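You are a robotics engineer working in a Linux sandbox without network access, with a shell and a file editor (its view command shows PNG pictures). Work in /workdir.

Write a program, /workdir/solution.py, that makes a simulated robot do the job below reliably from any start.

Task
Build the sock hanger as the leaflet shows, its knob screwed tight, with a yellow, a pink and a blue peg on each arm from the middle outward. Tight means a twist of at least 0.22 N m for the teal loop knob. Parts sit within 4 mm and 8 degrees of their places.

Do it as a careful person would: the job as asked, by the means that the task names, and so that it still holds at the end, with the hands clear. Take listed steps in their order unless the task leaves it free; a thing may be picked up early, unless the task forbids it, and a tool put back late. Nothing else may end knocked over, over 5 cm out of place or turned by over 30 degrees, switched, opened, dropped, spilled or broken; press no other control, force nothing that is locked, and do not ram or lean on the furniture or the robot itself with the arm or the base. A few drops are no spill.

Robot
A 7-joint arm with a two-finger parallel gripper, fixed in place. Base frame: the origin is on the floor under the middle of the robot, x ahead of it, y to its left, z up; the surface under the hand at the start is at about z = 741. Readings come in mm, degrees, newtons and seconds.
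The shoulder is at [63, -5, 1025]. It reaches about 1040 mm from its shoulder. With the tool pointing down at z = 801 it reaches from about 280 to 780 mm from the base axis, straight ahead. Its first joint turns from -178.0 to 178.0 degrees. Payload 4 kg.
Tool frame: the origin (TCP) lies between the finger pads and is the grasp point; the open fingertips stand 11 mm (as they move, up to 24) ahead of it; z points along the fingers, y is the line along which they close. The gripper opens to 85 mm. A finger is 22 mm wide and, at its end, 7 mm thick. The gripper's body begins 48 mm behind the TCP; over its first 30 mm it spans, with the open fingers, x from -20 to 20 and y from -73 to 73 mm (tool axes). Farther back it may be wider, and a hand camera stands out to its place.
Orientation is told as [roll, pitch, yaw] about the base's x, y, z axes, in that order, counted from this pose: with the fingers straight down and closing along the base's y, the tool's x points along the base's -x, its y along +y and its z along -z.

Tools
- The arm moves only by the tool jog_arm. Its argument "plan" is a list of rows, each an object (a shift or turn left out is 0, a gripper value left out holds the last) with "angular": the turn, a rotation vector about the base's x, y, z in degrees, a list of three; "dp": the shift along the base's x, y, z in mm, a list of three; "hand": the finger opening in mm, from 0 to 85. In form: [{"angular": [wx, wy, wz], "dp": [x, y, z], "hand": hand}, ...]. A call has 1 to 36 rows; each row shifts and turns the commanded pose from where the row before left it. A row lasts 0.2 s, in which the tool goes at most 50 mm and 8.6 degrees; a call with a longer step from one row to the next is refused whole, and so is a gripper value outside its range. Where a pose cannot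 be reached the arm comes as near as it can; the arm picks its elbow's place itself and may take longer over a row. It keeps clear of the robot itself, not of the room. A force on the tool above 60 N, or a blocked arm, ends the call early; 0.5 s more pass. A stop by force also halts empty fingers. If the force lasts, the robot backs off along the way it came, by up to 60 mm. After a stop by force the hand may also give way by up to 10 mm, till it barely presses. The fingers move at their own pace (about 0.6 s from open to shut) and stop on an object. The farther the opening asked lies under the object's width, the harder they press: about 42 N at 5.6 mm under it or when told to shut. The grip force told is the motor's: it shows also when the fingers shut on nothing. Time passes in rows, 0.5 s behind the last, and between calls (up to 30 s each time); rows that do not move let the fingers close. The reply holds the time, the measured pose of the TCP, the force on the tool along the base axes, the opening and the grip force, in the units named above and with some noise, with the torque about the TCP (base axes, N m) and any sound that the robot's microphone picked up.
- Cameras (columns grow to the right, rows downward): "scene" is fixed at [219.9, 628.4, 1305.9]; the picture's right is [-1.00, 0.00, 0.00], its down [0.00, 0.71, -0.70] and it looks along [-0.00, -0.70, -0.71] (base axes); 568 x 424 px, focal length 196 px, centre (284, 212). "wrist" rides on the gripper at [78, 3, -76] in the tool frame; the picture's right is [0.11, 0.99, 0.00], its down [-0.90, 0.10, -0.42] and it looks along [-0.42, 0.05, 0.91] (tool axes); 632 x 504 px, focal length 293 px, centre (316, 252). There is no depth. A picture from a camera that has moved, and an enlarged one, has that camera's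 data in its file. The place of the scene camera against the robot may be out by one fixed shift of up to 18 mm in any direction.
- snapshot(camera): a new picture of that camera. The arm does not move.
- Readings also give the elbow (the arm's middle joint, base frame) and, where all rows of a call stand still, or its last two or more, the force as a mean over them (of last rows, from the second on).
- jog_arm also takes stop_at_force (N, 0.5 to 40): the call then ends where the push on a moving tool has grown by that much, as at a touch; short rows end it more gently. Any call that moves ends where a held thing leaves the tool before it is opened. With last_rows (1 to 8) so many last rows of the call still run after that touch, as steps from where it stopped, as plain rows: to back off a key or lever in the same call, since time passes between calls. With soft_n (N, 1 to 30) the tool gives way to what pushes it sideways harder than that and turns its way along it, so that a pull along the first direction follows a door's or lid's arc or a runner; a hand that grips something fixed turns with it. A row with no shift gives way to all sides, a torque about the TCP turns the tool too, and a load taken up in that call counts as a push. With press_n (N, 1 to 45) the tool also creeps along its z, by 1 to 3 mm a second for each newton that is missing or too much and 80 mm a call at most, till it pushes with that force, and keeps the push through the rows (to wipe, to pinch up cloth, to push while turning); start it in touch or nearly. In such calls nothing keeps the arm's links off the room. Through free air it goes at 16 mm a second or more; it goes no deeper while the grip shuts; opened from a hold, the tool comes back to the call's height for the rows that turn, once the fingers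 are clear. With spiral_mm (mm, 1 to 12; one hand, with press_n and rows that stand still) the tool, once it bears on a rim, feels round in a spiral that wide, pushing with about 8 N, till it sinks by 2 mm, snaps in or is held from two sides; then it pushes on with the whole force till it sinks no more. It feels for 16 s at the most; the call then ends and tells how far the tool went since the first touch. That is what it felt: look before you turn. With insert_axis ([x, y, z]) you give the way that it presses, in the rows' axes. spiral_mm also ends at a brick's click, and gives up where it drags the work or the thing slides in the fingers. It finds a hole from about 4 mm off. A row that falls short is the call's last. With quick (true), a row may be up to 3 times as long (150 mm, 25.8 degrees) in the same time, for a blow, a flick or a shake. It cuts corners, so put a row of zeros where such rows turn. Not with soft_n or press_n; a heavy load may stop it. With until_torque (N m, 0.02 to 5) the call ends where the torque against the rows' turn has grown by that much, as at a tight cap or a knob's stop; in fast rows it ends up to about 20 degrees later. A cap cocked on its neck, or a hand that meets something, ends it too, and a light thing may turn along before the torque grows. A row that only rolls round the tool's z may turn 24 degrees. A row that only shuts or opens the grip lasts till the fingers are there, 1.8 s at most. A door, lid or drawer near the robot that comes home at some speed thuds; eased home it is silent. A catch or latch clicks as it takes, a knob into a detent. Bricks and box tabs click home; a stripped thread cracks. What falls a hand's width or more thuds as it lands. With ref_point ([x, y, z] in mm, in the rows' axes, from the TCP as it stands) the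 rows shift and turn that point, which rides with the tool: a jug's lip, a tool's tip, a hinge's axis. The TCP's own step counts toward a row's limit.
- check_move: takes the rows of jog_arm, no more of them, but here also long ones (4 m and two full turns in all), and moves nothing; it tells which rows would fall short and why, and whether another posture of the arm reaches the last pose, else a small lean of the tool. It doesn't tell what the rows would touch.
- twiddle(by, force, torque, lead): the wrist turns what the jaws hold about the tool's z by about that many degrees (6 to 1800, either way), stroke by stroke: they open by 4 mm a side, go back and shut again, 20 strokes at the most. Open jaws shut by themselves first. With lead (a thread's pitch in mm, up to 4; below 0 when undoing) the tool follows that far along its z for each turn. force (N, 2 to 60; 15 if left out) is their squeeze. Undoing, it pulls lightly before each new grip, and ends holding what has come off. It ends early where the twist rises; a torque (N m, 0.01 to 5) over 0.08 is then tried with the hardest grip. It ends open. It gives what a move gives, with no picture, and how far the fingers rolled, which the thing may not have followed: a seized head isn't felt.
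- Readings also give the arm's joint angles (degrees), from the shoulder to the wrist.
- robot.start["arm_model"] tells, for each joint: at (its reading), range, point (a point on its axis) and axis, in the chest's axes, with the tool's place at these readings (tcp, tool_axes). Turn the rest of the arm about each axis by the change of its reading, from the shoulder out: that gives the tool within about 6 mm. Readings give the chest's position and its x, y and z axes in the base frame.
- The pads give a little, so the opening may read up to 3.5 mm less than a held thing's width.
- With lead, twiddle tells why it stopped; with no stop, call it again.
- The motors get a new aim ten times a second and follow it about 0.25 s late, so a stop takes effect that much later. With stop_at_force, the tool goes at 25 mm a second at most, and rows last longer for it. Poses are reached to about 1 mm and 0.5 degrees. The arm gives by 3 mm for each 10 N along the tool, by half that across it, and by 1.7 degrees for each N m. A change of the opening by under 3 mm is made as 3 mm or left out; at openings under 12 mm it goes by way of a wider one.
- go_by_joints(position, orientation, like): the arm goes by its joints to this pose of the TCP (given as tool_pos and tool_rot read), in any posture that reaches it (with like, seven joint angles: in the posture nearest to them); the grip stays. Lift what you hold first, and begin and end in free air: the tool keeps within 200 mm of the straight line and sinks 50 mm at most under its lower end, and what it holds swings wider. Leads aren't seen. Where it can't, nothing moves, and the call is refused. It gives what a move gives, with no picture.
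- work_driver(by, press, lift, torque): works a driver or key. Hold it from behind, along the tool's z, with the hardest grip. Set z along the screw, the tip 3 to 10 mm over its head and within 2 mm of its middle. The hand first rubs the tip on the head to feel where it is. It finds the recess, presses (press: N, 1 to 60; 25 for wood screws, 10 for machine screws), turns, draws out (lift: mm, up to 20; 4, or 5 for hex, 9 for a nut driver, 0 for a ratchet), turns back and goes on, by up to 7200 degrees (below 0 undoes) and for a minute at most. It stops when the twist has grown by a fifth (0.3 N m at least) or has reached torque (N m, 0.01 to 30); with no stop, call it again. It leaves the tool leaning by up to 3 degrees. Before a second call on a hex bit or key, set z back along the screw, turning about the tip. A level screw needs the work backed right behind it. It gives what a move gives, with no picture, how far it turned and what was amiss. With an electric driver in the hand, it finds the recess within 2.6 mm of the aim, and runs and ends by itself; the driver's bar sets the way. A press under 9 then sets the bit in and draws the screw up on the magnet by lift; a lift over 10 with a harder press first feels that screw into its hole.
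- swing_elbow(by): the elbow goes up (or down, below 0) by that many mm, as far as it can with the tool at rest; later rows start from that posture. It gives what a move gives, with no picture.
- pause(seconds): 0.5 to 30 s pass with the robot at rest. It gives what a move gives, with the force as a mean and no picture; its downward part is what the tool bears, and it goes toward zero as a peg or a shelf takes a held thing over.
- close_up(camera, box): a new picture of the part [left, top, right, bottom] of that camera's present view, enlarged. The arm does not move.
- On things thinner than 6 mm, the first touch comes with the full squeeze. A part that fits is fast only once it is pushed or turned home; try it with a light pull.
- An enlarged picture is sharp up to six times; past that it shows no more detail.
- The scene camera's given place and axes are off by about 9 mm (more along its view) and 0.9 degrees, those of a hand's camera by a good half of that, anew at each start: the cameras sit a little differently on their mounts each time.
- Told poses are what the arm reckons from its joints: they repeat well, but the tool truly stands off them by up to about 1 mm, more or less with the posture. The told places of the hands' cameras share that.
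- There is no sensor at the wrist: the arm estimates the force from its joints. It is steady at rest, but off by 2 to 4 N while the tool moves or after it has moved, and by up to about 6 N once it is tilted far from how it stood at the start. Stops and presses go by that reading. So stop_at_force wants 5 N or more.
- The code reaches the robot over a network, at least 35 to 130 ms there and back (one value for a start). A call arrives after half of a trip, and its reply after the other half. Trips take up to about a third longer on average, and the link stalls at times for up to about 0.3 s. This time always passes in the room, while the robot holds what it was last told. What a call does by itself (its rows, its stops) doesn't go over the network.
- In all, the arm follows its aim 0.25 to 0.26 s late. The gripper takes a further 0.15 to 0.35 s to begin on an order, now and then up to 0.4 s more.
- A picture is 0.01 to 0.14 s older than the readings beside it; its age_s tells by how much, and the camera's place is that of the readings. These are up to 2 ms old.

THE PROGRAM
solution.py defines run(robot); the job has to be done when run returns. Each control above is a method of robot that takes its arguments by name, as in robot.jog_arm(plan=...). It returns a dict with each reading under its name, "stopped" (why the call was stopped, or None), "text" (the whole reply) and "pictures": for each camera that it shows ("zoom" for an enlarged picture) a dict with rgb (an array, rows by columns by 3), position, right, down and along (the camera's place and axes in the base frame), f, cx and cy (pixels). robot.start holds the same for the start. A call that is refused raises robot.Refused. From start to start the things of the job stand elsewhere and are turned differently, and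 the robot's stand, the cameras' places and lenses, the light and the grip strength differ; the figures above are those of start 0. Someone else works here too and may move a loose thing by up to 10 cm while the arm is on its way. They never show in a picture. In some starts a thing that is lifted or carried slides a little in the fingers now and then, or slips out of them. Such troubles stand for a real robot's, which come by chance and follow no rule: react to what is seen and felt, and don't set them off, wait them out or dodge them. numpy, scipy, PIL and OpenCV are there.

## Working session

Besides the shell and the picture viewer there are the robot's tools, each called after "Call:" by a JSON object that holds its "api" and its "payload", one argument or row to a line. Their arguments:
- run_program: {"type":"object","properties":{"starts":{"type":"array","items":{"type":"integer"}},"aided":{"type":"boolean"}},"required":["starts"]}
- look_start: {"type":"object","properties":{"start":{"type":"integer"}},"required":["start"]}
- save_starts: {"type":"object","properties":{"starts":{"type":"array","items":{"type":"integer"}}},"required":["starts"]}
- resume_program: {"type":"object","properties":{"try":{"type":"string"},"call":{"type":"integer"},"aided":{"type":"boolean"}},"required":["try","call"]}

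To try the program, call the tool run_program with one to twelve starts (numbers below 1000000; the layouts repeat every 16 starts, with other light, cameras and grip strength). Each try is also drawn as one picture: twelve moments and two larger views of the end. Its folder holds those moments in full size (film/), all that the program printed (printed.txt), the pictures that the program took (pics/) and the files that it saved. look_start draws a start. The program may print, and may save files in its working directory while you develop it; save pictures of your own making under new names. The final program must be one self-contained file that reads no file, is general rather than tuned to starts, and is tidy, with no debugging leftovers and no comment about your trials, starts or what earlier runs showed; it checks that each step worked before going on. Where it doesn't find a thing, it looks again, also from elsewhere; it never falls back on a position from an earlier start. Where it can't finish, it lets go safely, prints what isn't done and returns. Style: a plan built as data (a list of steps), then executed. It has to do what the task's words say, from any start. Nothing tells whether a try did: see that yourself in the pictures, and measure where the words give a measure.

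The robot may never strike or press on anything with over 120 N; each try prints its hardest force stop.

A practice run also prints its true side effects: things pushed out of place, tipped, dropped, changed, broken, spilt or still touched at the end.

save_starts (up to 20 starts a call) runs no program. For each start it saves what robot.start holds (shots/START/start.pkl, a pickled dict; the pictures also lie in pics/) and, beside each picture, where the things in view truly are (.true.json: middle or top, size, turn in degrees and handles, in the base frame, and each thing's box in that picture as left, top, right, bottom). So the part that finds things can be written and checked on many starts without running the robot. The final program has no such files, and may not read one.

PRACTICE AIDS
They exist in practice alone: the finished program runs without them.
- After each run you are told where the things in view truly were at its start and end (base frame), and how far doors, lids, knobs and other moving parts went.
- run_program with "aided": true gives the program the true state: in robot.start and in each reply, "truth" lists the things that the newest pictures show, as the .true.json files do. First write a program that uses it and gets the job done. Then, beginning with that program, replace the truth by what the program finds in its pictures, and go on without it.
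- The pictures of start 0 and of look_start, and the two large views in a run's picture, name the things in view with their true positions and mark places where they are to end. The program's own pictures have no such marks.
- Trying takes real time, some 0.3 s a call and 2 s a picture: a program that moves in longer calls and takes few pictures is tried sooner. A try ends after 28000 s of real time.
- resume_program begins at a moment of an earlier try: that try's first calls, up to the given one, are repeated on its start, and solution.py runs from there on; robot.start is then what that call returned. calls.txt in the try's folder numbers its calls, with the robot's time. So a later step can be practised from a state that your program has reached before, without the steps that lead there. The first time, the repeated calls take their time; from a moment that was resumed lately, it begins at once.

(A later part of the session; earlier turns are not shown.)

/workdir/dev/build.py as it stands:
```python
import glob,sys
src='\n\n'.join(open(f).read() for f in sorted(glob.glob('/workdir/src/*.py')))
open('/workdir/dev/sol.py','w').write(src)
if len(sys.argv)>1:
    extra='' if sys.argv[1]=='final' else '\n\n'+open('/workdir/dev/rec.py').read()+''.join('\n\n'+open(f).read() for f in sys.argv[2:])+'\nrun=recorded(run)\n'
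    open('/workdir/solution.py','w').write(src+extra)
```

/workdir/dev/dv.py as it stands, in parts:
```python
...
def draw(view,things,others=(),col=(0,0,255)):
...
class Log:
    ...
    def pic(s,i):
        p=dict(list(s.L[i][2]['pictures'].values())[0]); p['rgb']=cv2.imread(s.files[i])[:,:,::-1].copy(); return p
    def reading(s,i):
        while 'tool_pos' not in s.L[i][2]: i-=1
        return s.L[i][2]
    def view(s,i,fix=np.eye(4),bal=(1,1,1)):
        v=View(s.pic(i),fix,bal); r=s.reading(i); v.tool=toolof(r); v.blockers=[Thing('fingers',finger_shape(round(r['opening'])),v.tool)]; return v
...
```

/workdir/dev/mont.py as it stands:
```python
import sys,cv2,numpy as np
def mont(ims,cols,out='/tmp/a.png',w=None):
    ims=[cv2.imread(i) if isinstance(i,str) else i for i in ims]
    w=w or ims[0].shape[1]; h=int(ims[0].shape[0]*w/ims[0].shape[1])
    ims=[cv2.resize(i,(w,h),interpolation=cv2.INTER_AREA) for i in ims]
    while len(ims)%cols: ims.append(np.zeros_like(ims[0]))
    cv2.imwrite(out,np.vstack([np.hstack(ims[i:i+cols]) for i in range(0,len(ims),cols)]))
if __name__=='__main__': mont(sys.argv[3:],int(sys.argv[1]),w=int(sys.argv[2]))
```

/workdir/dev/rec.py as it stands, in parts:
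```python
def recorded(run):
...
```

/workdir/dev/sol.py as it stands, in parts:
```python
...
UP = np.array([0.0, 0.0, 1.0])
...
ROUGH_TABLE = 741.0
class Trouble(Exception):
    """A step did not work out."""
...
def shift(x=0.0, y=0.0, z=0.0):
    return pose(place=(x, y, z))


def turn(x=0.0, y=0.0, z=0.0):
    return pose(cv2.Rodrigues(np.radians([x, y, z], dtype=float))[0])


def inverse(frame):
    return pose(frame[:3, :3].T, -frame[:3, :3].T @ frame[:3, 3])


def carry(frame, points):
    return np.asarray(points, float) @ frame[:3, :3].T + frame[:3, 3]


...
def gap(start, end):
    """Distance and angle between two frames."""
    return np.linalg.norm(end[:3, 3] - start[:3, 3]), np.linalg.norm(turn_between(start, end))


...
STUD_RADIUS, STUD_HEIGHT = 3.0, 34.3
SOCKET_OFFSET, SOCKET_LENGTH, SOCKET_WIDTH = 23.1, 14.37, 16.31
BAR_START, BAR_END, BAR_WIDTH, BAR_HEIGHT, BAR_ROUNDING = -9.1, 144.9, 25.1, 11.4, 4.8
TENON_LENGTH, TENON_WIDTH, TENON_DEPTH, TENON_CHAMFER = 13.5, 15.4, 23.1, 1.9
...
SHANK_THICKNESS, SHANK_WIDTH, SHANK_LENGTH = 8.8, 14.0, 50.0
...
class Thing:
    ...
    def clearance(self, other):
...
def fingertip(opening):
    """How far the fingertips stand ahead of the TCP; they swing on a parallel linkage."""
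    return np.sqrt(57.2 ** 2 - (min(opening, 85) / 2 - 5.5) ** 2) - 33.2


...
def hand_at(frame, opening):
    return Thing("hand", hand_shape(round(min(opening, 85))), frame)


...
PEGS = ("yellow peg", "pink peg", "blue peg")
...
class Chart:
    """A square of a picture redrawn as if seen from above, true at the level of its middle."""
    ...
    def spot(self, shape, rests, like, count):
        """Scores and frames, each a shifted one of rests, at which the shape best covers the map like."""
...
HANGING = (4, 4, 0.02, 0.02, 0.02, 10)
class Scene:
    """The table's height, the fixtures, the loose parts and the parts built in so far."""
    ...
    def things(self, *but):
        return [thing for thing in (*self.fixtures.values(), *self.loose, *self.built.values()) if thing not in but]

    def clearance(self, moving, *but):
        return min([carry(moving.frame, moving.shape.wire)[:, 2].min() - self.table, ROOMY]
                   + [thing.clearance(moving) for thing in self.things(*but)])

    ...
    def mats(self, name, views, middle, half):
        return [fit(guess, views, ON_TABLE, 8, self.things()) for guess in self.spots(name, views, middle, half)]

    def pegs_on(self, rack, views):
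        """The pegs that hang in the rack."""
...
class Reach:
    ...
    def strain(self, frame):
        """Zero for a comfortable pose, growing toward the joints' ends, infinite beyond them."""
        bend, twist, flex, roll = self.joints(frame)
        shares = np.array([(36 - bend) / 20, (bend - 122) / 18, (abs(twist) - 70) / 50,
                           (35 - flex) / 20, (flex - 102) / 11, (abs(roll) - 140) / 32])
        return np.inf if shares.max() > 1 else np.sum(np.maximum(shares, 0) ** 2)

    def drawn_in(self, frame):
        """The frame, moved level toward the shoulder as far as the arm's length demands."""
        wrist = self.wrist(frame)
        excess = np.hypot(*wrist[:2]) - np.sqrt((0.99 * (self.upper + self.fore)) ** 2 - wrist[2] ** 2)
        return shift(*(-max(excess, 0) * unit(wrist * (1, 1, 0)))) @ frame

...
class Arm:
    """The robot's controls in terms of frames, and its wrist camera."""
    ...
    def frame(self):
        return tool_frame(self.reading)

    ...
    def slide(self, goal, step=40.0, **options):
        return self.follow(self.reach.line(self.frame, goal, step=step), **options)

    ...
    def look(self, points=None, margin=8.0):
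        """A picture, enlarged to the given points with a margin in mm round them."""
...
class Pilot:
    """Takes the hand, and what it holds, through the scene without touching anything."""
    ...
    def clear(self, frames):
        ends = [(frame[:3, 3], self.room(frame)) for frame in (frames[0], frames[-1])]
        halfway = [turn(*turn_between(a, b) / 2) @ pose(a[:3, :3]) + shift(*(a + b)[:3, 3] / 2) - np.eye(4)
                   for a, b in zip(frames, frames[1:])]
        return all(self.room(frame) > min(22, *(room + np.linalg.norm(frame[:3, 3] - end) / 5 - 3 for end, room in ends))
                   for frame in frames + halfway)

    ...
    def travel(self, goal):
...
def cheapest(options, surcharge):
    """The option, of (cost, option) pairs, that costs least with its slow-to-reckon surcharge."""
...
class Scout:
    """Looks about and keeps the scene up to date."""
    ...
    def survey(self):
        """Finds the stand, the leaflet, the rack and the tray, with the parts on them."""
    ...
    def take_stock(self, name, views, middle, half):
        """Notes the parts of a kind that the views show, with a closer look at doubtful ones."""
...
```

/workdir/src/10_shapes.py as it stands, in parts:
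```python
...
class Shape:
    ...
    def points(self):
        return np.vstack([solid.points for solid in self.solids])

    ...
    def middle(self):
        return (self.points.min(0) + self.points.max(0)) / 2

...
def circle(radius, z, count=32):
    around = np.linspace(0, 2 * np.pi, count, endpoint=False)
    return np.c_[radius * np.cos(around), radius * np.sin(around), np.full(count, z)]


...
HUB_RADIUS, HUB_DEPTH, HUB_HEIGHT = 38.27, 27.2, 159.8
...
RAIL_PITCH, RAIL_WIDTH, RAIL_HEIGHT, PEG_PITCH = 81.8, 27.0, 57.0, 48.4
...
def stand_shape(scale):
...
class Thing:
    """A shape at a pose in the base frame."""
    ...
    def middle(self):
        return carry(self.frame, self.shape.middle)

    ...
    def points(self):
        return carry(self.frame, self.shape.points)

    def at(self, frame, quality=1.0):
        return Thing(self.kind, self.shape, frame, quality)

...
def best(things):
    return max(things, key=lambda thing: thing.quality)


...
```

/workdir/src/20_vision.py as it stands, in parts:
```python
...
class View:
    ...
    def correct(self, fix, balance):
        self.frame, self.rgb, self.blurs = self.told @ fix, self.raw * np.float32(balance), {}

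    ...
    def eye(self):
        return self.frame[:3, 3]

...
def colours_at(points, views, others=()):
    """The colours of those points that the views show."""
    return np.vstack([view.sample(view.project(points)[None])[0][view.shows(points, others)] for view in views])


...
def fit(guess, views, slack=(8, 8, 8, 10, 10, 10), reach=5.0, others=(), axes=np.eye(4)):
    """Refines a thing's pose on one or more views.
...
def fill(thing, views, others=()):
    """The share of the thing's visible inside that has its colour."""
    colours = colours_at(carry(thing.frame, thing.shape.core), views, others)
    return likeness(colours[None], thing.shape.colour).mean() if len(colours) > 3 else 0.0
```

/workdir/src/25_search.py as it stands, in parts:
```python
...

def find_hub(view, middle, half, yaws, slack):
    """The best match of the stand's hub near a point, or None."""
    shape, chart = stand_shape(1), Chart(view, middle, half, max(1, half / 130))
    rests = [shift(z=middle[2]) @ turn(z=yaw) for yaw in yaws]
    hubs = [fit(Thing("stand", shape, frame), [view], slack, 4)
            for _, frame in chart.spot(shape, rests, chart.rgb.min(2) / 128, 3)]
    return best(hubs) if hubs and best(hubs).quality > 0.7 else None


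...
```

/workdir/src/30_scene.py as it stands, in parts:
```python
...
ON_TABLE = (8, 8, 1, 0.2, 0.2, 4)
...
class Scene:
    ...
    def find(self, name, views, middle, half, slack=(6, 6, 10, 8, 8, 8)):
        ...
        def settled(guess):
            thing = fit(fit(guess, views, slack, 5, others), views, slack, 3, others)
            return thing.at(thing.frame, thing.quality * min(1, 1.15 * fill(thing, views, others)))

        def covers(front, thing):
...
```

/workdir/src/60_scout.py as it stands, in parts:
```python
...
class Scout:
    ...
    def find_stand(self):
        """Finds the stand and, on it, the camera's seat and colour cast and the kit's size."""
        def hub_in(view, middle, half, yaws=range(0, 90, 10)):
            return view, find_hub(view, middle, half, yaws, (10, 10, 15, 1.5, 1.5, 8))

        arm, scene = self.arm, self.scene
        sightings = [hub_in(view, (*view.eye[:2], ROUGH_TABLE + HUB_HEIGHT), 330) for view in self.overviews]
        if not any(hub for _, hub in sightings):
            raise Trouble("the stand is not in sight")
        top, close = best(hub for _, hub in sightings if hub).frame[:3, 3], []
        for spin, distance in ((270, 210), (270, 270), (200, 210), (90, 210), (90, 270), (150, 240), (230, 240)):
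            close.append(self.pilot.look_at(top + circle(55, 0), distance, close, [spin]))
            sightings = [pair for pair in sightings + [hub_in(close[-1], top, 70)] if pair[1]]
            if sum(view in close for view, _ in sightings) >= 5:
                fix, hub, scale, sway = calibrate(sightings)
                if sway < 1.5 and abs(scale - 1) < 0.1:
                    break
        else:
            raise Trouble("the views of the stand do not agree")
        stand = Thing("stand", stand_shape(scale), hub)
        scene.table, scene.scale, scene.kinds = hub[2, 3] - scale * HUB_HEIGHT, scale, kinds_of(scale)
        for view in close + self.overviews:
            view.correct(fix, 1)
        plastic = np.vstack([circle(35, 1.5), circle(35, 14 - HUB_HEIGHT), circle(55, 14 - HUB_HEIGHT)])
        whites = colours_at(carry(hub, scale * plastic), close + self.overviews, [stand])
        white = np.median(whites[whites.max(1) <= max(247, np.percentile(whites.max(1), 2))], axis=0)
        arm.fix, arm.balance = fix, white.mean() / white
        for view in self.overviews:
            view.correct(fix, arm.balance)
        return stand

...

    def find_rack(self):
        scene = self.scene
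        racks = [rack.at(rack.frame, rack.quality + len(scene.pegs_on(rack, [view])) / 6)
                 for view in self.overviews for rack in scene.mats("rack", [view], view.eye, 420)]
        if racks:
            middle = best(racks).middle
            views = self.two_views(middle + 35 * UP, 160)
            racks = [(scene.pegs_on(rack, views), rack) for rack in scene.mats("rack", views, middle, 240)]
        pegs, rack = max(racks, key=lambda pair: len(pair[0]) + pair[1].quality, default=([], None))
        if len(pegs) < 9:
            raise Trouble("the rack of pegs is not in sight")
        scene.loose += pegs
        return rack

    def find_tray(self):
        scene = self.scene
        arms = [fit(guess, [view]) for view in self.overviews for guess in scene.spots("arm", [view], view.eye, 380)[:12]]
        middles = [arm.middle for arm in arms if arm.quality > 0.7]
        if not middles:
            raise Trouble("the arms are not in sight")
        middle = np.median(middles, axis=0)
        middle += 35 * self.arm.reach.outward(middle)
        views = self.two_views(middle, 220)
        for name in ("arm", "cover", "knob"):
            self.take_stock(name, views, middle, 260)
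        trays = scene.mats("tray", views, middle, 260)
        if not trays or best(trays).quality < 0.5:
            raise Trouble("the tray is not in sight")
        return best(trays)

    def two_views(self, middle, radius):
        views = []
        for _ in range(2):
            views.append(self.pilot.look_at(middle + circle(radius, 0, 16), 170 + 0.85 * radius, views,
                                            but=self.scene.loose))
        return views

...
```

View /tmp/a.png

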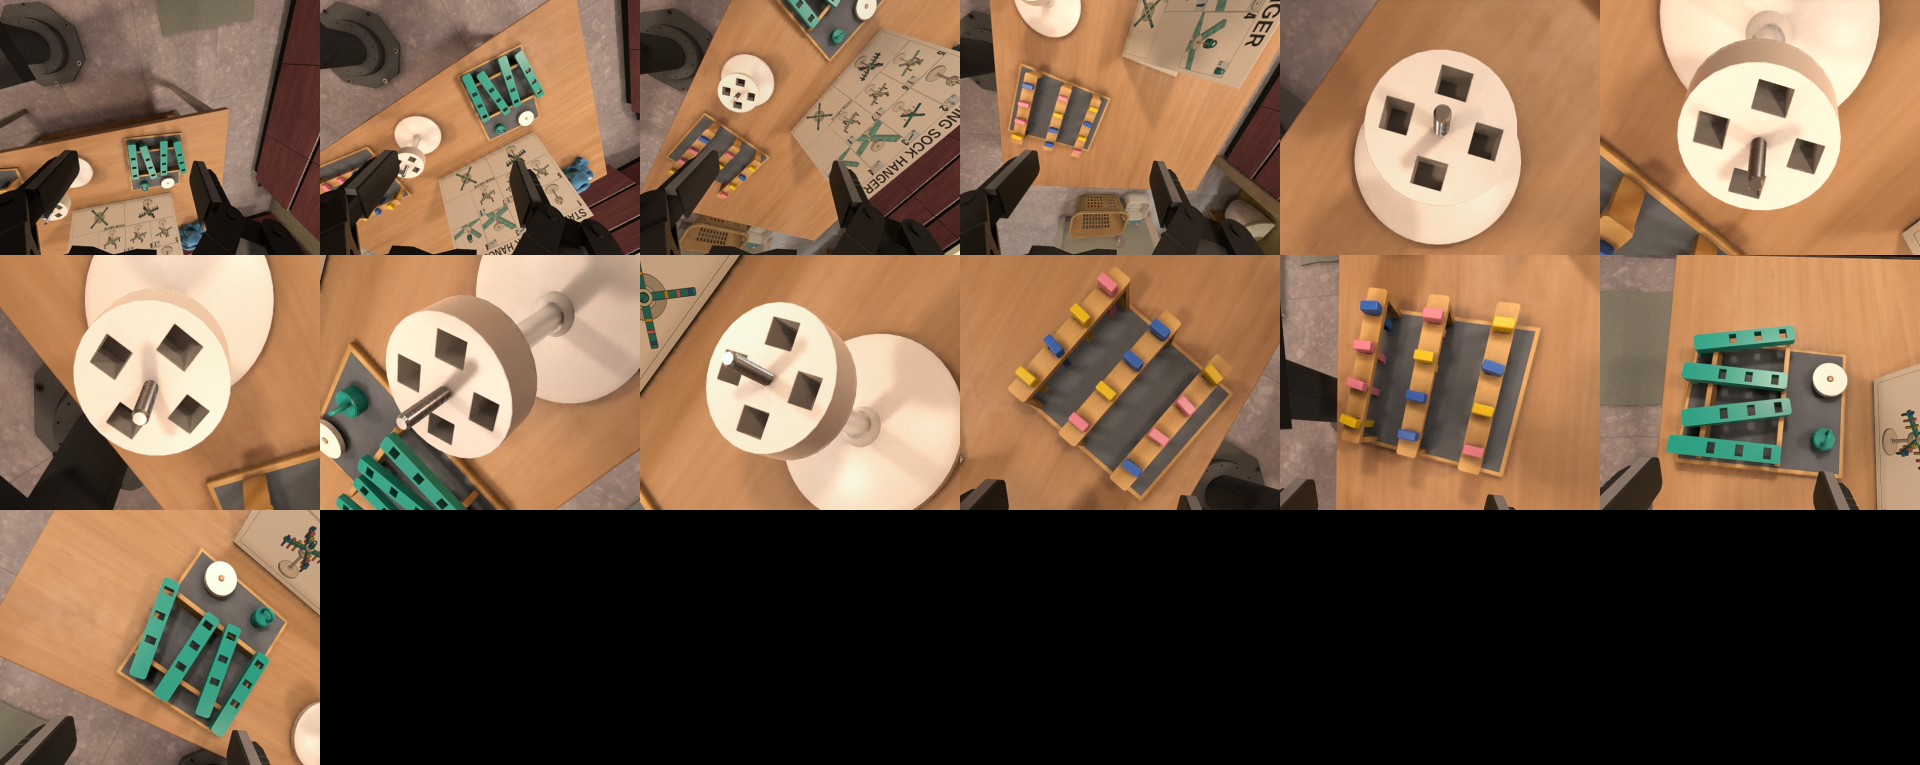

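```bash
cd /workdir && cat >> dev/dv.py <<'E'
class End(BaseException): pass
class Replay:
    class Refused(Exception): pass
    def __init__(s,d,stop=None): s.log=Log(d); s.i=0; s.start=s.log.L[0][2]; s.stop=stop or len(s.log.L)-1
    def __getattr__(s,name):
        def call(**kw):
            s.i+=1
            if s.i>s.stop or s.log.L[s.i][0]!=name: raise End(s.i)
            r=dict(s.log.L[s.i][2])
            if 'refused' in r: raise s.Refused(r['refused'])
            if r['pictures']: r['pictures']={list(r['pictures'])[0]:s.log.pic(s.i)}
            return r
        return call
def hsv(c): return cv2.cvtColor(np.float32(c).reshape(1,-1,3),cv2.COLOR_RGB2HSV)[0]*[1,100,1]
E
cat > dev/t10.py <<'E'
from dv import *
L=Log('runs/010_start5'); ims=[]
for i in L.pics[2:5]+L.pics[8:9]:
    v=L.view(i); mid=(*v.eye[:2],900); ch=Chart(v,mid,330,2.5); sh=stand_shape(1)
    c=ch.spot(sh,[shift(z=900)@turn(z=a) for a in range(0,90,10)],ch.rgb.min(2)/128,3); f=[fit(Thing('s',sh,F),[v],(10,10,15,1.5,1.5,8),4) for s,F in c]
    print([(round(float(s),2),t.frame[:3,3].round().tolist(),round(float(t.quality),2)) for (s,F),t in zip(c,f)]); ims.append(draw(v,f))
R=Replay('runs/010_start12'); arm=Arm(R); scene=Scene(); pilot=Pilot(arm,scene); sc=Scout(pilot)
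old=sc.two_views
def tv(*a):
    vs=old(*a); rs=scene.mats('rack',vs,a[0],240); print([(round(r.quality,2),len(scene.pegs_on(r,vs))) for r in rs]); r=best(rs)
    for v in vs:
        ims.append(draw(v,[r]+scene.pegs_on(r,vs)))
        print(hsv(colours_at(carry(r.frame,scene.scale*np.array([(a*81.8,b*48.4,70) for a in (-1,0,1) for b in (-1.5,-.5,.5,1.5)])),[v])).round().T)
    raise End
sc.two_views=tv
try: sc.survey()
except End: pass
print(arm.balance); mont(ims,3)
E
python3 dev/t10.py
```

```text
[(0.67, [598.0, 201.0, 900.0], 0.25), (0.27, [625.0, 210.0, 899.0], 0.2), (0.26, [568.0, 190.0, 900.0], 0.16)]
[(0.65, [593.0, 205.0, 893.0], 0.49), (0.33, [552.0, 237.0, 902.0], 0.21), (0.29, [600.0, 177.0, 901.0], 0.18)]
[(0.28, [590.0, 164.0, 902.0], 0.24)]
[(0.68, [593.0, 206.0, 896.0], 0.49), (0.28, [621.0, 217.0, 902.0], 0.2), (0.28, [601.0, 182.0, 900.0], 0.21)]
[(np.float32(0.21), 3), (np.float32(0.21), 3), (np.float32(0.21), 3), (np.float32(0.21), 3), (np.float32(0.27), 5), (np.float32(0.27), 5), (np.float32(0.27), 5), (np.float32(0.27), 5), (np.float32(0.18), 0), (np.float32(0.19), 0), (np.float32(0.36), 0), (np.float32(0.36), 0), (np.float32(0.17), 1), (np.float32(0.17), 1), (np.float32(0.18), 0), (np.float32(0.17), 0), (np.float32(0.34), 0), (np.float32(0.34), 0), (np.float32(0.23), 0), (np.float32(0.23), 0)]
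[[218. 213. 199.  50.]
 [  9.   8.   4.  52.]
 [105. 102.  79. 173.]]
[[212.  38. 348.]
 [ 14.  66.  46.]
 [122.  74.  76.]]
[0.88 1.   1.15]
```

View /tmp/a.png

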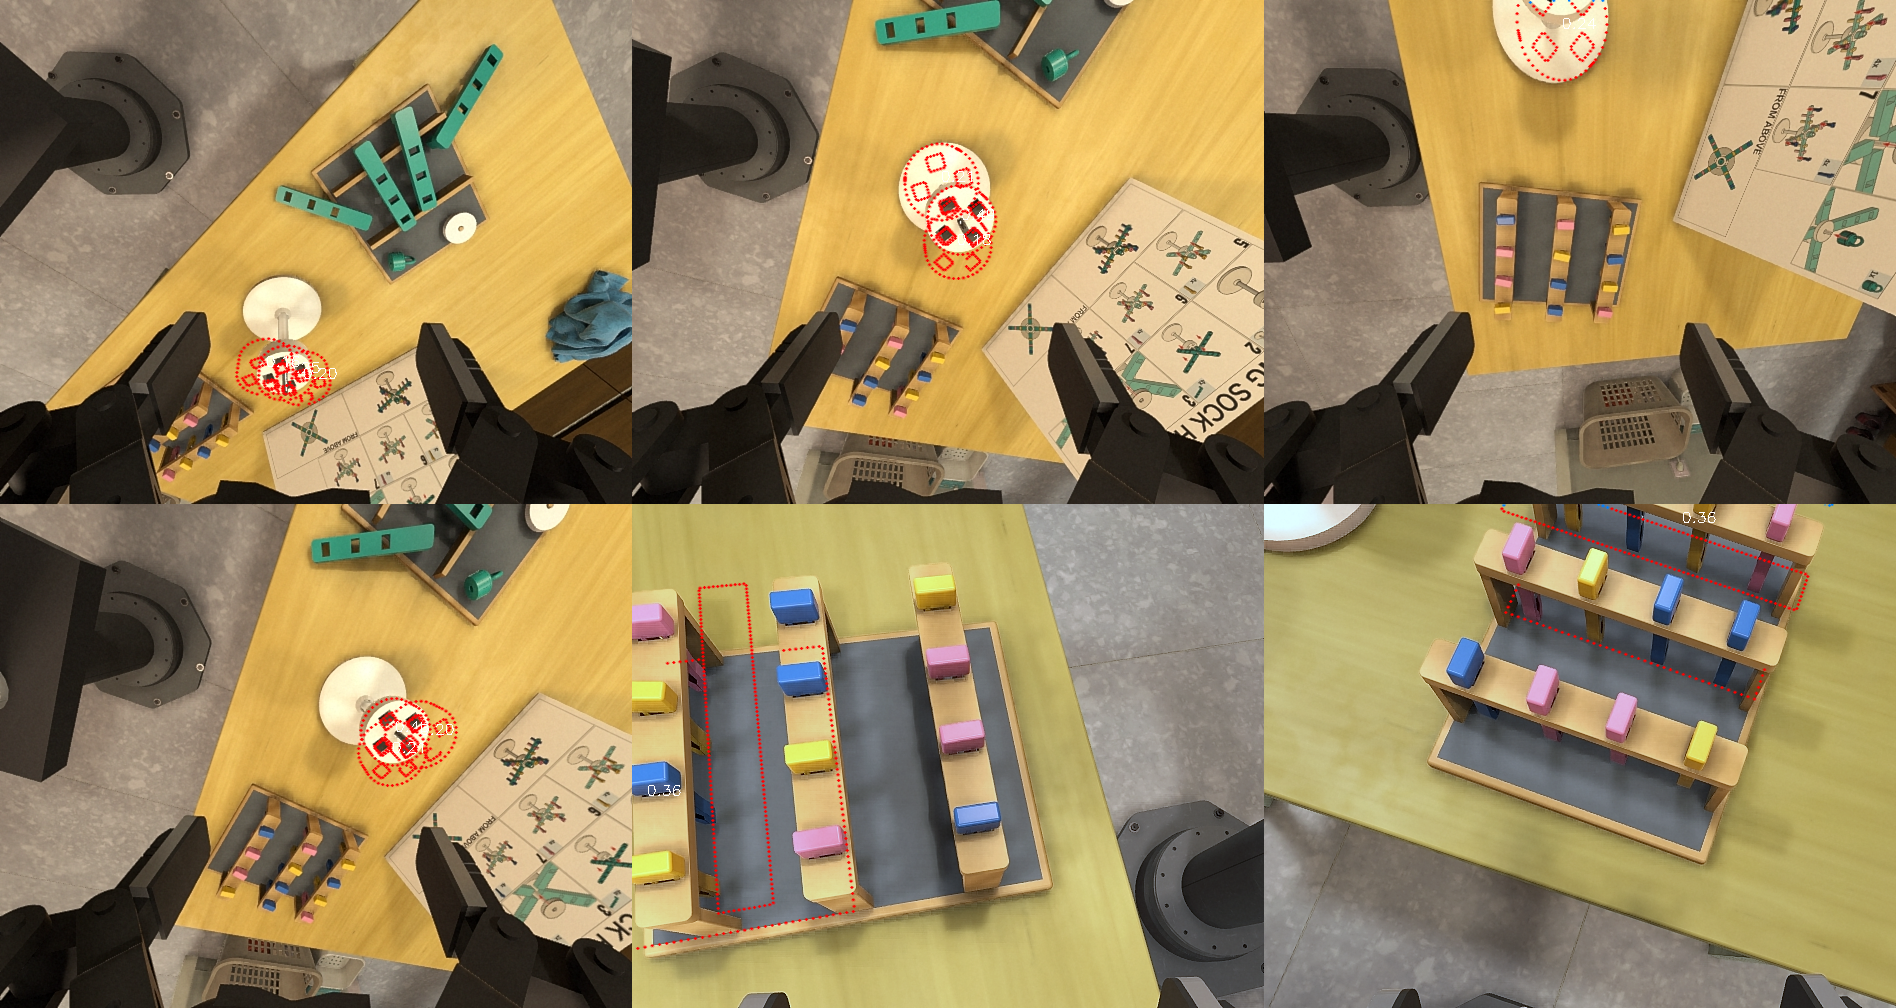

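```bash
cd /workdir && python3 - <<'E'
s=open('/workdir/src/25_search.py').read()
s=s.replace('''    rests = [shift(z=middle[2]) @ turn(z=yaw) for yaw in yaws]
    hubs = [fit(Thing("stand", shape, frame), [view], slack, 4)
            for _, frame in chart.spot(shape, rests, chart.rgb.min(2) / 128, 3)]
''','''    hubs = []
    for level in middle[2] + np.array([-20, -7, 7, 20]):
        rests = [shift(z=level) @ turn(z=yaw) for yaw in range(0, 90, 10)]
        hubs += [fit(Thing("stand", shape, frame), [view], (10, 10, 15, 1.5, 1.5, 8), 4)
                 for _, frame in chart.spot(shape, rests, chart.rgb.min(2) / 128, 2)]
''').replace("def find_hub(view, middle, half, yaws, slack)","def find_hub(view, middle, half)")
open('/workdir/src/25_search.py','w').write(s)
s=open('/workdir/src/60_scout.py').read()
s=s.replace('''        def hub_in(view, middle, half, yaws=range(0, 90, 10)):
            return view, find_hub(view, middle, half, yaws, (10, 10, 15, 1.5, 1.5, 8))

''','').replace("[hub_in(view, (*view.eye[:2], ROUGH_TABLE + HUB_HEIGHT), 330) for","[(view, find_hub(view, (*view.eye[:2], ROUGH_TABLE + HUB_HEIGHT), 330)) for").replace("[hub_in(close[-1], top, 70)]","[(close[-1], find_hub(close[-1], top, 70))]")
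a=s.index("        plastic = "); b=s.index("        arm.fix, arm.balance")
s=s[:a]+"        white = np.median(colours_at(carry(hub, scale * circle(HUB_RADIUS - 3, 0)), close), axis=0)\n"+s[b:]
s=s.replace("for view in close + self.overviews:\n            view.correct(fix, 1)","for view in close:\n            view.correct(fix, 1)")
a=s.index("    def find_rack"); b=s.index("    def find_tray")
s=s[:a]+'''    def find_rack(self):
        def likeliest(racks, views):
            return max(racks, key=lambda rack: 3 * rack.quality + len(scene.pegs_on(rack, views)))

        scene = self.scene
        racks = [rack for view in self.overviews for rack in scene.mats("rack", [view], view.eye, 420)]
        if racks:
            rack = likeliest(racks, self.overviews)
            views = self.two_views(rack.middle + 35 * UP, 160)
            rack = likeliest([fit(rack.at(rack.frame @ shift(rails * scene.scale * RAIL_PITCH)), views, ON_TABLE, 8)
                              for rails in (-1, 0, 1)], views)
            pegs = scene.pegs_on(rack, views)
            if len(pegs) > 8:
                scene.loose += pegs
                return rack
        raise Trouble("the rack of pegs is not in sight")

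'''+s[b:]
open('/workdir/src/60_scout.py','w').write(s)
s=open('/workdir/src/30_scene.py').read()
s=s.replace('''            return thing.at(thing.frame, thing.quality * min(1, 1.15 * fill(thing, views, others)))
''','''            odd = thing.frame[2, 2] < -0.7 or thing.points[:, 2].min() < self.table - 5
            return thing.at(thing.frame, thing.quality * min(1, 1.15 * fill(thing, views, others)) * (0.8 if odd else 1))
''')
open('/workdir/src/30_scene.py','w').write(s)
E
cat > dev/t10.py <<'E'
from dv import *
import time
for d in sorted(glob.glob('runs/010*')+glob.glob('runs/00[89]*')):
    L=Log(d); t0=time.time(); r=[find_hub(v,(*v.eye[:2],901),330) for v in map(L.view,L.pics[1:5 if '010' in d else 4])]
    print(d,[h and (h.frame[:3,3].round().tolist(),round(float(h.quality),2)) for h in r],round(time.time()-t0,1))
E
python3 dev/t10.py
```

```text
runs/008_start0 [None, ([471.0, 184.0, 897.0], 0.85), None] 0.9
runs/008_start1 [None, ([524.0, 104.0, 931.0], 0.91), None] 0.7
runs/008_start2 [None, ([592.0, 280.0, 888.0], 0.92), None] 0.9
runs/008_start3 [None, ([572.0, 187.0, 898.0], 0.95), None] 0.8
runs/008_start4 [None, ([628.0, 321.0, 918.0], 0.97), None] 0.9
runs/008_start5 [None, ([588.0, 208.0, 897.0], 0.96), None] 0.9
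runs/008_start6 [None, ([376.0, 138.0, 887.0], 0.94), None] 0.8
runs/008_start7 [None, ([441.0, 234.0, 904.0], 0.93), ([441.0, 235.0, 907.0], 0.94)] 0.8
runs/009_start11 [None, None, ([463.0, 349.0, 915.0], 0.94)] 0.8
runs/009_start12 [None, ([694.0, 152.0, 904.0], 0.93), None] 0.9
runs/009_start14 [None, None, ([495.0, 359.0, 893.0], 0.95)] 0.8
runs/009_start9 [None, ([545.0, 182.0, 890.0], 0.91), None] 0.9
runs/010_start0 [None, ([474.0, 180.0, 897.0], 0.95), ([472.0, 184.0, 899.0], 0.88), None] 1.1
runs/010_start12 [None, None, ([695.0, 150.0, 903.0], 0.93), None] 1.2
runs/010_start5 [None, None, ([588.0, 208.0, 897.0], 0.91), None] 1.1
```

```bash
cd /workdir && cat > dev/build.py <<'E'
import glob,sys
src='\n\n'.join(open(f).read() for f in sorted(glob.glob('/workdir/src/*.py')))
DBG='''
def desc(T): return np.r_[T[:3,3],Rotation.from_matrix(T[:3,:3]).as_euler('xyz',degrees=True)].round(1)
def note(*a): print(*[desc(x) if getattr(x,'shape',0)==(4,4) else '%.2f'%x if isinstance(x,(float,np.floating)) else x for x in a])
'''
open('/workdir/dev/sol.py','w').write(src+DBG)
if len(sys.argv)>1:
    if sys.argv[1]=='final': out=''.join(l for l in src.splitlines(True) if not l.rstrip().endswith('#D'))
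    else: out=src+DBG+'\n\n'+open('/workdir/dev/rec.py').read()+''.join('\n\n'+open(f).read() for f in sys.argv[2:])+'\nrun=recorded(run)\n'
    open('/workdir/solution.py','w').write(out)
E
cat > src/70_handler.py <<'E'
# ---------------------------------------------------------------- taking and putting

BACK = 55.0
IN_HAND = (3, 0.7, 0.3, 0.3, 6, 0.3)


@dataclass(eq=False)
class Move:
    """A part, a grip on it and the frame that it is to get."""
    part: Thing
    grip: Grip
    goal: np.ndarray


def hangs(part):
    return part.kind in PEGS and part.frame[2, 2] > 0.9


class Handler:
    """Chooses grips, picks parts up and puts them down."""

    def __init__(self, scout):
        self.scout, self.pilot, self.arm, self.scene = scout, scout.pilot, scout.arm, scout.scene

    def lift_of(self, part):
        return self.scene.scale * SHANK_LENGTH + 8 if hangs(part) else 35

    def free_way(self, tool, opening, *but):
        return all(self.scene.clearance(hand_at(tool @ shift(z=-back), opening), *but) > 0.7 for back in (0, 25, BACK))

    def play(self, part, grip):
        """The widest gap beside each finger with which the hand gets to that grip, or 0."""
        tool = part.frame @ grip.frame
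        lifted = (hand_at(shift(z=share * self.lift_of(part)) @ tool, grip.width) for share in (0, 0.5, 1))
        if (part.clearance(hand_at(tool, grip.width + 14)) < 1
                or any(self.scene.clearance(hand, part) < 0.7 for hand in lifted)):
            return 0
        return next((play for play in (10, 7, 5, 3.5, 2.5) if self.free_way(tool, grip.width + 3 * play, part)), 0)

    def drop(self, move):
        """How far over its goal the part must be let go for the fingers to stay clear."""
        return next((drop for drop in (0, 1.5, 3, 5, 8, 11)
                     if self.free_way(shift(z=drop) @ move.goal @ move.grip.frame, move.grip.width + 8, move.part)), np.inf)

    def choose(self, parts, goals):
        """The easiest move of one of the parts to one of the goals, or None."""
        def effort(tool):
            low = self.arm.reach.strain(tool)
            return max(low, self.arm.reach.strain(shift(z=60) @ tool)) if low < np.inf else low

        def surcharge(move):
            gaps = play(move.part, move.grip)
            return (10 - gaps) / 6 + self.drop(move) / 10 if gaps else np.inf

        play, options = functools.cache(self.play), []
        for part in parts:
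            for grip in self.scene.kinds[part.kind].grips:
                tool = part.frame @ grip.frame
                cost = grip.cost + effort(tool)
                if cost < np.inf:
                    options += [(cost + effort(goal @ grip.frame), Move(part, grip, goal)) for goal in goals]
        return cheapest(options, surcharge)

    def creep(self, goal, way, stages, force=8):
        """Comes up to the goal along a direction, in stages that each undo the drift of the last.

        Tells whether the hand met something.
        """
        return any(self.arm.slide(shift(*-left * way) @ goal, 5, stop_at_force=force) for left in stages)

    def take(self, move):
        arm, scene, part, grip = self.arm, self.scene, move.part, move.grip
        note("take", part.kind, part.frame, "grip", grip.frame, grip.width, grip.cost, self.play(part, grip))  #D
        arm.grip(grip.width + 2 * self.play(part, grip))
        self.pilot.travel(arm.reach.drawn_in(part.frame @ grip.frame @ shift(z=-BACK)))
        seen = self.scout.second_look(part, HANGING if hangs(part) else (5, 5, 0.3, 1, 1, 5))
        note("  seen", inverse(part.frame) @ seen.frame, seen.quality)  #D
        if seen.quality < 0.5:
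            raise Trouble(f"the {part.kind} is no longer where it was")
        part.frame = seen.frame
        tool = part.frame @ grip.frame
        arm.slide(tool @ shift(z=-32))
        if self.creep(tool, tool[:3, 2], (18, 4, 0)) and gap(arm.frame, tool)[0] > 3:
            arm.slide(tool @ shift(z=-BACK))
            raise Trouble(f"the fingers met something on their way to the {part.kind}")
        arm.grip(0)
        note("  shut", arm.opening, inverse(tool) @ arm.frame, arm.force)  #D
        scene.loose.remove(part)
        self.pilot.held = part.at(inverse(arm.frame) @ part.frame)
        self.pilot.held.frame[1, 3] = inverse(grip.frame)[1, 3]
        arm.slide(shift(z=self.lift_of(part)) @ arm.frame, 10)
        note("  lifted", arm.opening, arm.force, arm.reading["stopped"])  #D

    def view_held(self, view):
        """Measures how the part sits in the fingers."""
        held = self.pilot.held
        pads = view.tool @ shift(z=fingertip(self.arm.opening) - 7)
        seen = best(fit(held.at(pads @ turn(y=tilt) @ inverse(pads) @ view.tool @ held.frame), [view], IN_HAND, 3,
                        self.scene.things(), view.tool) for tilt in (0, -6, 6))
        note("  held", inverse(view.tool @ held.frame) @ seen.frame, seen.quality)  #D
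        self.pilot.held = held.at(inverse(view.tool) @ seen.frame)

    def let_go(self, width):
        arm = self.arm
        part = self.pilot.held.at(arm.frame @ self.pilot.held.frame)
        arm.grip(width + 10)
        self.pilot.held = None
        arm.slide(arm.reach.drawn_in(arm.frame @ shift(z=-BACK)), 15)
        return part
E
cat >> src/60_scout.py <<'E'

    def second_look(self, thing, slack, view=None):
        """The thing as a picture from the hand's present place shows it."""
        views, others = [view or self.arm.look(thing.points, 15)], self.scene.things(thing)
        seen = fit(thing, views, slack, 4, others)
        return seen.at(seen.frame, seen.quality * min(1, 1.15 * fill(seen, views, others)))
E
cat > dev/x_phys.py <<'E'
def run(robot):
    import pickle
    arm=Arm(robot); scene=Scene(); pilot=Pilot(arm,scene); scout=Scout(pilot); H=Handler(scout)
    scout.survey(); s=scene.scale
    note('scale',s*100,'table',scene.table,'fix',arm.fix)
    def save(tag): pickle.dump((arm.fix,arm.balance,s,scene.table,[[(k,t.kind,t.frame) for k,t in d] for d in (scene.fixtures.items(),enumerate(scene.loose),scene.built.items())],pilot.held and (pilot.held.kind,pilot.held.frame)),open('state%d.pkl'%(len(robot.log)-1),'wb')); note('SAVED',tag)
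    stand=scene.fixtures['stand']
    def fitin(kind,host,rel,E,key,last=False):
        spins=scene.kinds[kind].spins
        m=H.choose([t for t in scene.loose if t.kind==kind],[host.frame@rel@turn(z=a) for a in spins]); rel=inverse(host.frame)@m.goal
        drop=H.drop(m); H.take(m); seat=m.goal
        tool=lambda h:shift(z=h)@seat@inverse(pilot.held.frame)
        pilot.travel(tool(E+30)); arm.slide(tool(E+12))
        for k in range(2):
            v=arm.look(np.vstack([carry(arm.frame@pilot.held.frame,pilot.held.shape.points),carry(seat,circle(25,0)) if host is not stand else host.points]))
            H.view_held(v); h=fit(host,[v],(3,3,.02,.01,.01,1) if host is stand else (3,3,.1,.5,.5,2),3,scene.things(host)+[pilot.held.at(v.tool@pilot.held.frame)]); note('  host',inverse(host.frame)@h.frame,h.quality); seat=h.frame@rel
            arm.slide(tool(E+7-4*k),5); note('  err',inverse(seat)@arm.frame@pilot.held.frame,arm.force)
        save(kind)
        if last: return
        for h in (E+1,E-3,E-8,drop+3,drop):
            st=arm.slide(tool(h),5,stop_at_force=8); note('  at',h,inverse(seat)@arm.frame@pilot.held.frame,arm.force,st and st[:70],arm.reading.get('sound'))
            if st: break
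        p=H.let_go(m.grip.width); p.frame=seat; scene.built[key]=p
        v=arm.look(np.vstack([p.points,host.points])); q=scout.second_look(p,(3,3,3,3,3,3),v); h=scout.second_look(host,(3,3,3,1,1,1),v)
        note('  result',inverse(h.frame@rel)@q.frame,q.quality,h.quality,inverse(host.frame)@h.frame); p.frame=host.frame@inverse(h.frame)@q.frame
    for k in range(4): fitin('arm',stand,turn(z=90*k)@shift(s*SOCKET_OFFSET),s*TENON_DEPTH,k)
    fitin('cover',stand,shift(z=s*BAR_HEIGHT),s*(STUD_HEIGHT-BAR_HEIGHT),'cover')
    kn=[t for t in scene.loose if t.kind=='knob'][0]
    try: fitin('knob',stand,shift(z=s*STUD_HEIGHT),0,'knob',True)
    except Trouble as e:
        note(e); scene.loose.remove(kn); arm.grip(85); scout.take_stock('knob',scout.two_views(kn.middle,130),kn.middle,160)
        fitin('knob',stand,shift(z=s*STUD_HEIGHT),0,'knob',True)
E
python3 dev/build.py dev dev/x_phys.py
```

```text
(no output)
```

Call:
{"api": "run_program", "payload": {
  "starts": [0,9],
  "aided": true
}}

```text
start 0: the program ran to its end; ended at 291 s after 164 calls; force stops 0; side effects: socks arm2 on the floor; socks knob is still touched; picture: runs/011_start0/film.png
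truly, at the start (base frame, mm): sock hanger stand middle [478.0, 185.0, 838.0], turned -121.0 degrees; teal hanger arm middle [538.0, 578.0, 772.0], turned 1.0 degrees; teal hanger arm middle [517.0, 518.0, 772.0], turned -13.0 degrees; teal hanger arm middle [515.0, 463.0, 772.0], turned 0.0 degrees; teal hanger arm middle [493.0, 413.0, 772.0], turned -13.0 degrees; white hub cover middle [664.0, 506.0, 763.0], turned 47.0 degrees; teal loop knob middle [637.0, 412.0, 773.0], turned 55.0 degrees; yellow hanging peg middle [563.0, -141.0, 790.0], turned 71.0 degrees; yellow hanging peg middle [392.0, -140.0, 790.0], turned -116.0 degrees; yellow hanging peg middle [499.0, -71.0, 790.0], turned 73.0 degrees; yellow hanging peg middle [591.0, -49.0, 790.0], turned 73.0 degrees; pink hanging peg middle [420.0, -47.0, 790.0], turned -103.0 degrees; pink hanging peg middle [549.0, -187.0, 790.0], turned 73.0 degrees; pink hanging peg middle [406.0, -94.0, 790.0], turned 66.0 degrees; pink hanging peg middle [513.0, -25.0, 790.0], turned 73.0 degrees; blue hanging peg middle [470.0, -163.0, 790.0], turned 74.0 degrees
truly, at the end (base frame, mm): sock hanger stand middle [533.0, 121.0, 838.0], turned -122.0 degrees; teal hanger arm middle [567.0, 202.0, 758.0], turned -15.0 degrees; teal hanger arm middle [482.0, 295.0, 758.0], turned 86.0 degrees; teal hanger arm middle [147.0, 312.0, 18.0], turned -176.0 degrees; teal hanger arm middle [411.0, 84.0, 754.0], turned -40.0 degrees; white hub cover middle [471.0, 189.0, 754.0], turned -158.0 degrees; teal loop knob middle [479.0, 186.0, 961.0], turned 15.0 degrees; yellow hanging peg middle [563.0, -141.0, 790.0], turned 71.0 degrees; yellow hanging peg middle [392.0, -140.0, 790.0], turned -116.0 degrees; yellow hanging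 peg middle [499.0, -71.0, 790.0], turned 73.0 degrees; yellow hanging peg middle [591.0, -49.0, 790.0], turned 73.0 degrees; pink hanging peg middle [420.0, -47.0, 790.0], turned -103.0 degrees; pink hanging peg middle [549.0, -187.0, 790.0], turned 73.0 degrees; pink hanging peg middle [406.0, -94.0, 790.0], turned 66.0 degrees; pink hanging peg middle [513.0, -25.0, 790.0], turned 73.0 degrees; blue hanging peg middle [470.0, -163.0, 790.0], turned 74.0 degrees

start 9: the program ran to its end; ended at 272 s after 154 calls; force stops 0; side effects: none; picture: runs/011_start9/film.png
truly, at the start (base frame, mm): sock hanger stand middle [598.0, 186.0, 832.0], turned 33.0 degrees; teal hanger arm middle [593.0, 634.0, 744.0], turned 102.0 degrees; teal hanger arm middle [581.0, 530.0, 763.0], turned -5.0 degrees; teal hanger arm middle [583.0, 478.0, 763.0], turned 3.0 degrees; teal hanger arm middle [612.0, 410.0, 761.0], turned 20.0 degrees; white hub cover middle [730.0, 564.0, 754.0], turned 19.0 degrees; teal loop knob middle [728.0, 452.0, 764.0], turned 52.0 degrees; yellow hanging peg middle [742.0, -136.0, 782.0], turned 89.0 degrees; yellow hanging peg middle [580.0, -207.0, 782.0], turned -74.0 degrees; yellow hanging peg middle [651.0, -97.0, 782.0], turned -92.0 degrees; yellow hanging peg middle [730.0, -37.0, 782.0], turned 96.0 degrees; pink hanging peg middle [567.0, -108.0, 782.0], turned 90.0 degrees; pink hanging peg middle [748.0, -186.0, 782.0], turned 97.0 degrees; pink hanging peg middle [573.0, -157.0, 782.0], turned -81.0 degrees; pink hanging peg middle [645.0, -48.0, 782.0], turned 97.0 degrees; blue hanging peg middle [664.0, -196.0, 782.0], turned 97.0 degrees
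truly, at the end (base frame, mm): sock hanger stand middle [598.0, 186.0, 832.0], turned 33.0 degrees; teal hanger arm middle [690.0, 167.0, 889.0], turned -12.0 degrees; teal hanger arm middle [505.0, 205.0, 889.0], turned 168.0 degrees; teal hanger arm middle [578.0, 93.0, 889.0], turned -102.0 degrees; teal hanger arm middle [617.0, 278.0, 889.0], turned 78.0 degrees; white hub cover middle [598.0, 186.0, 915.0], turned -96.0 degrees; teal loop knob middle [728.0, 452.0, 764.0], turned 52.0 degrees; yellow hanging peg middle [742.0, -136.0, 782.0], turned 89.0 degrees; yellow hanging peg middle [580.0, -207.0, 782.0], turned -74.0 degrees; yellow hanging peg middle [651.0, -97.0, 782.0], turned -92.0 degrees; yellow hanging peg middle [730.0, -37.0, 782.0], turned 96.0 degrees; pink hanging peg middle [567.0, -108.0, 782.0], turned 90.0 degrees; pink hanging peg middle [748.0, -186.0, 782.0], turned 97.0 degrees; pink hanging peg middle [573.0, -157.0, 782.0], turned -81.0 degrees; pink hanging peg middle [645.0, -48.0, 782.0], turned 97.0 degrees; blue hanging peg middle [664.0, -196.0, 782.0], turned 97.0 degrees
CRASH
```

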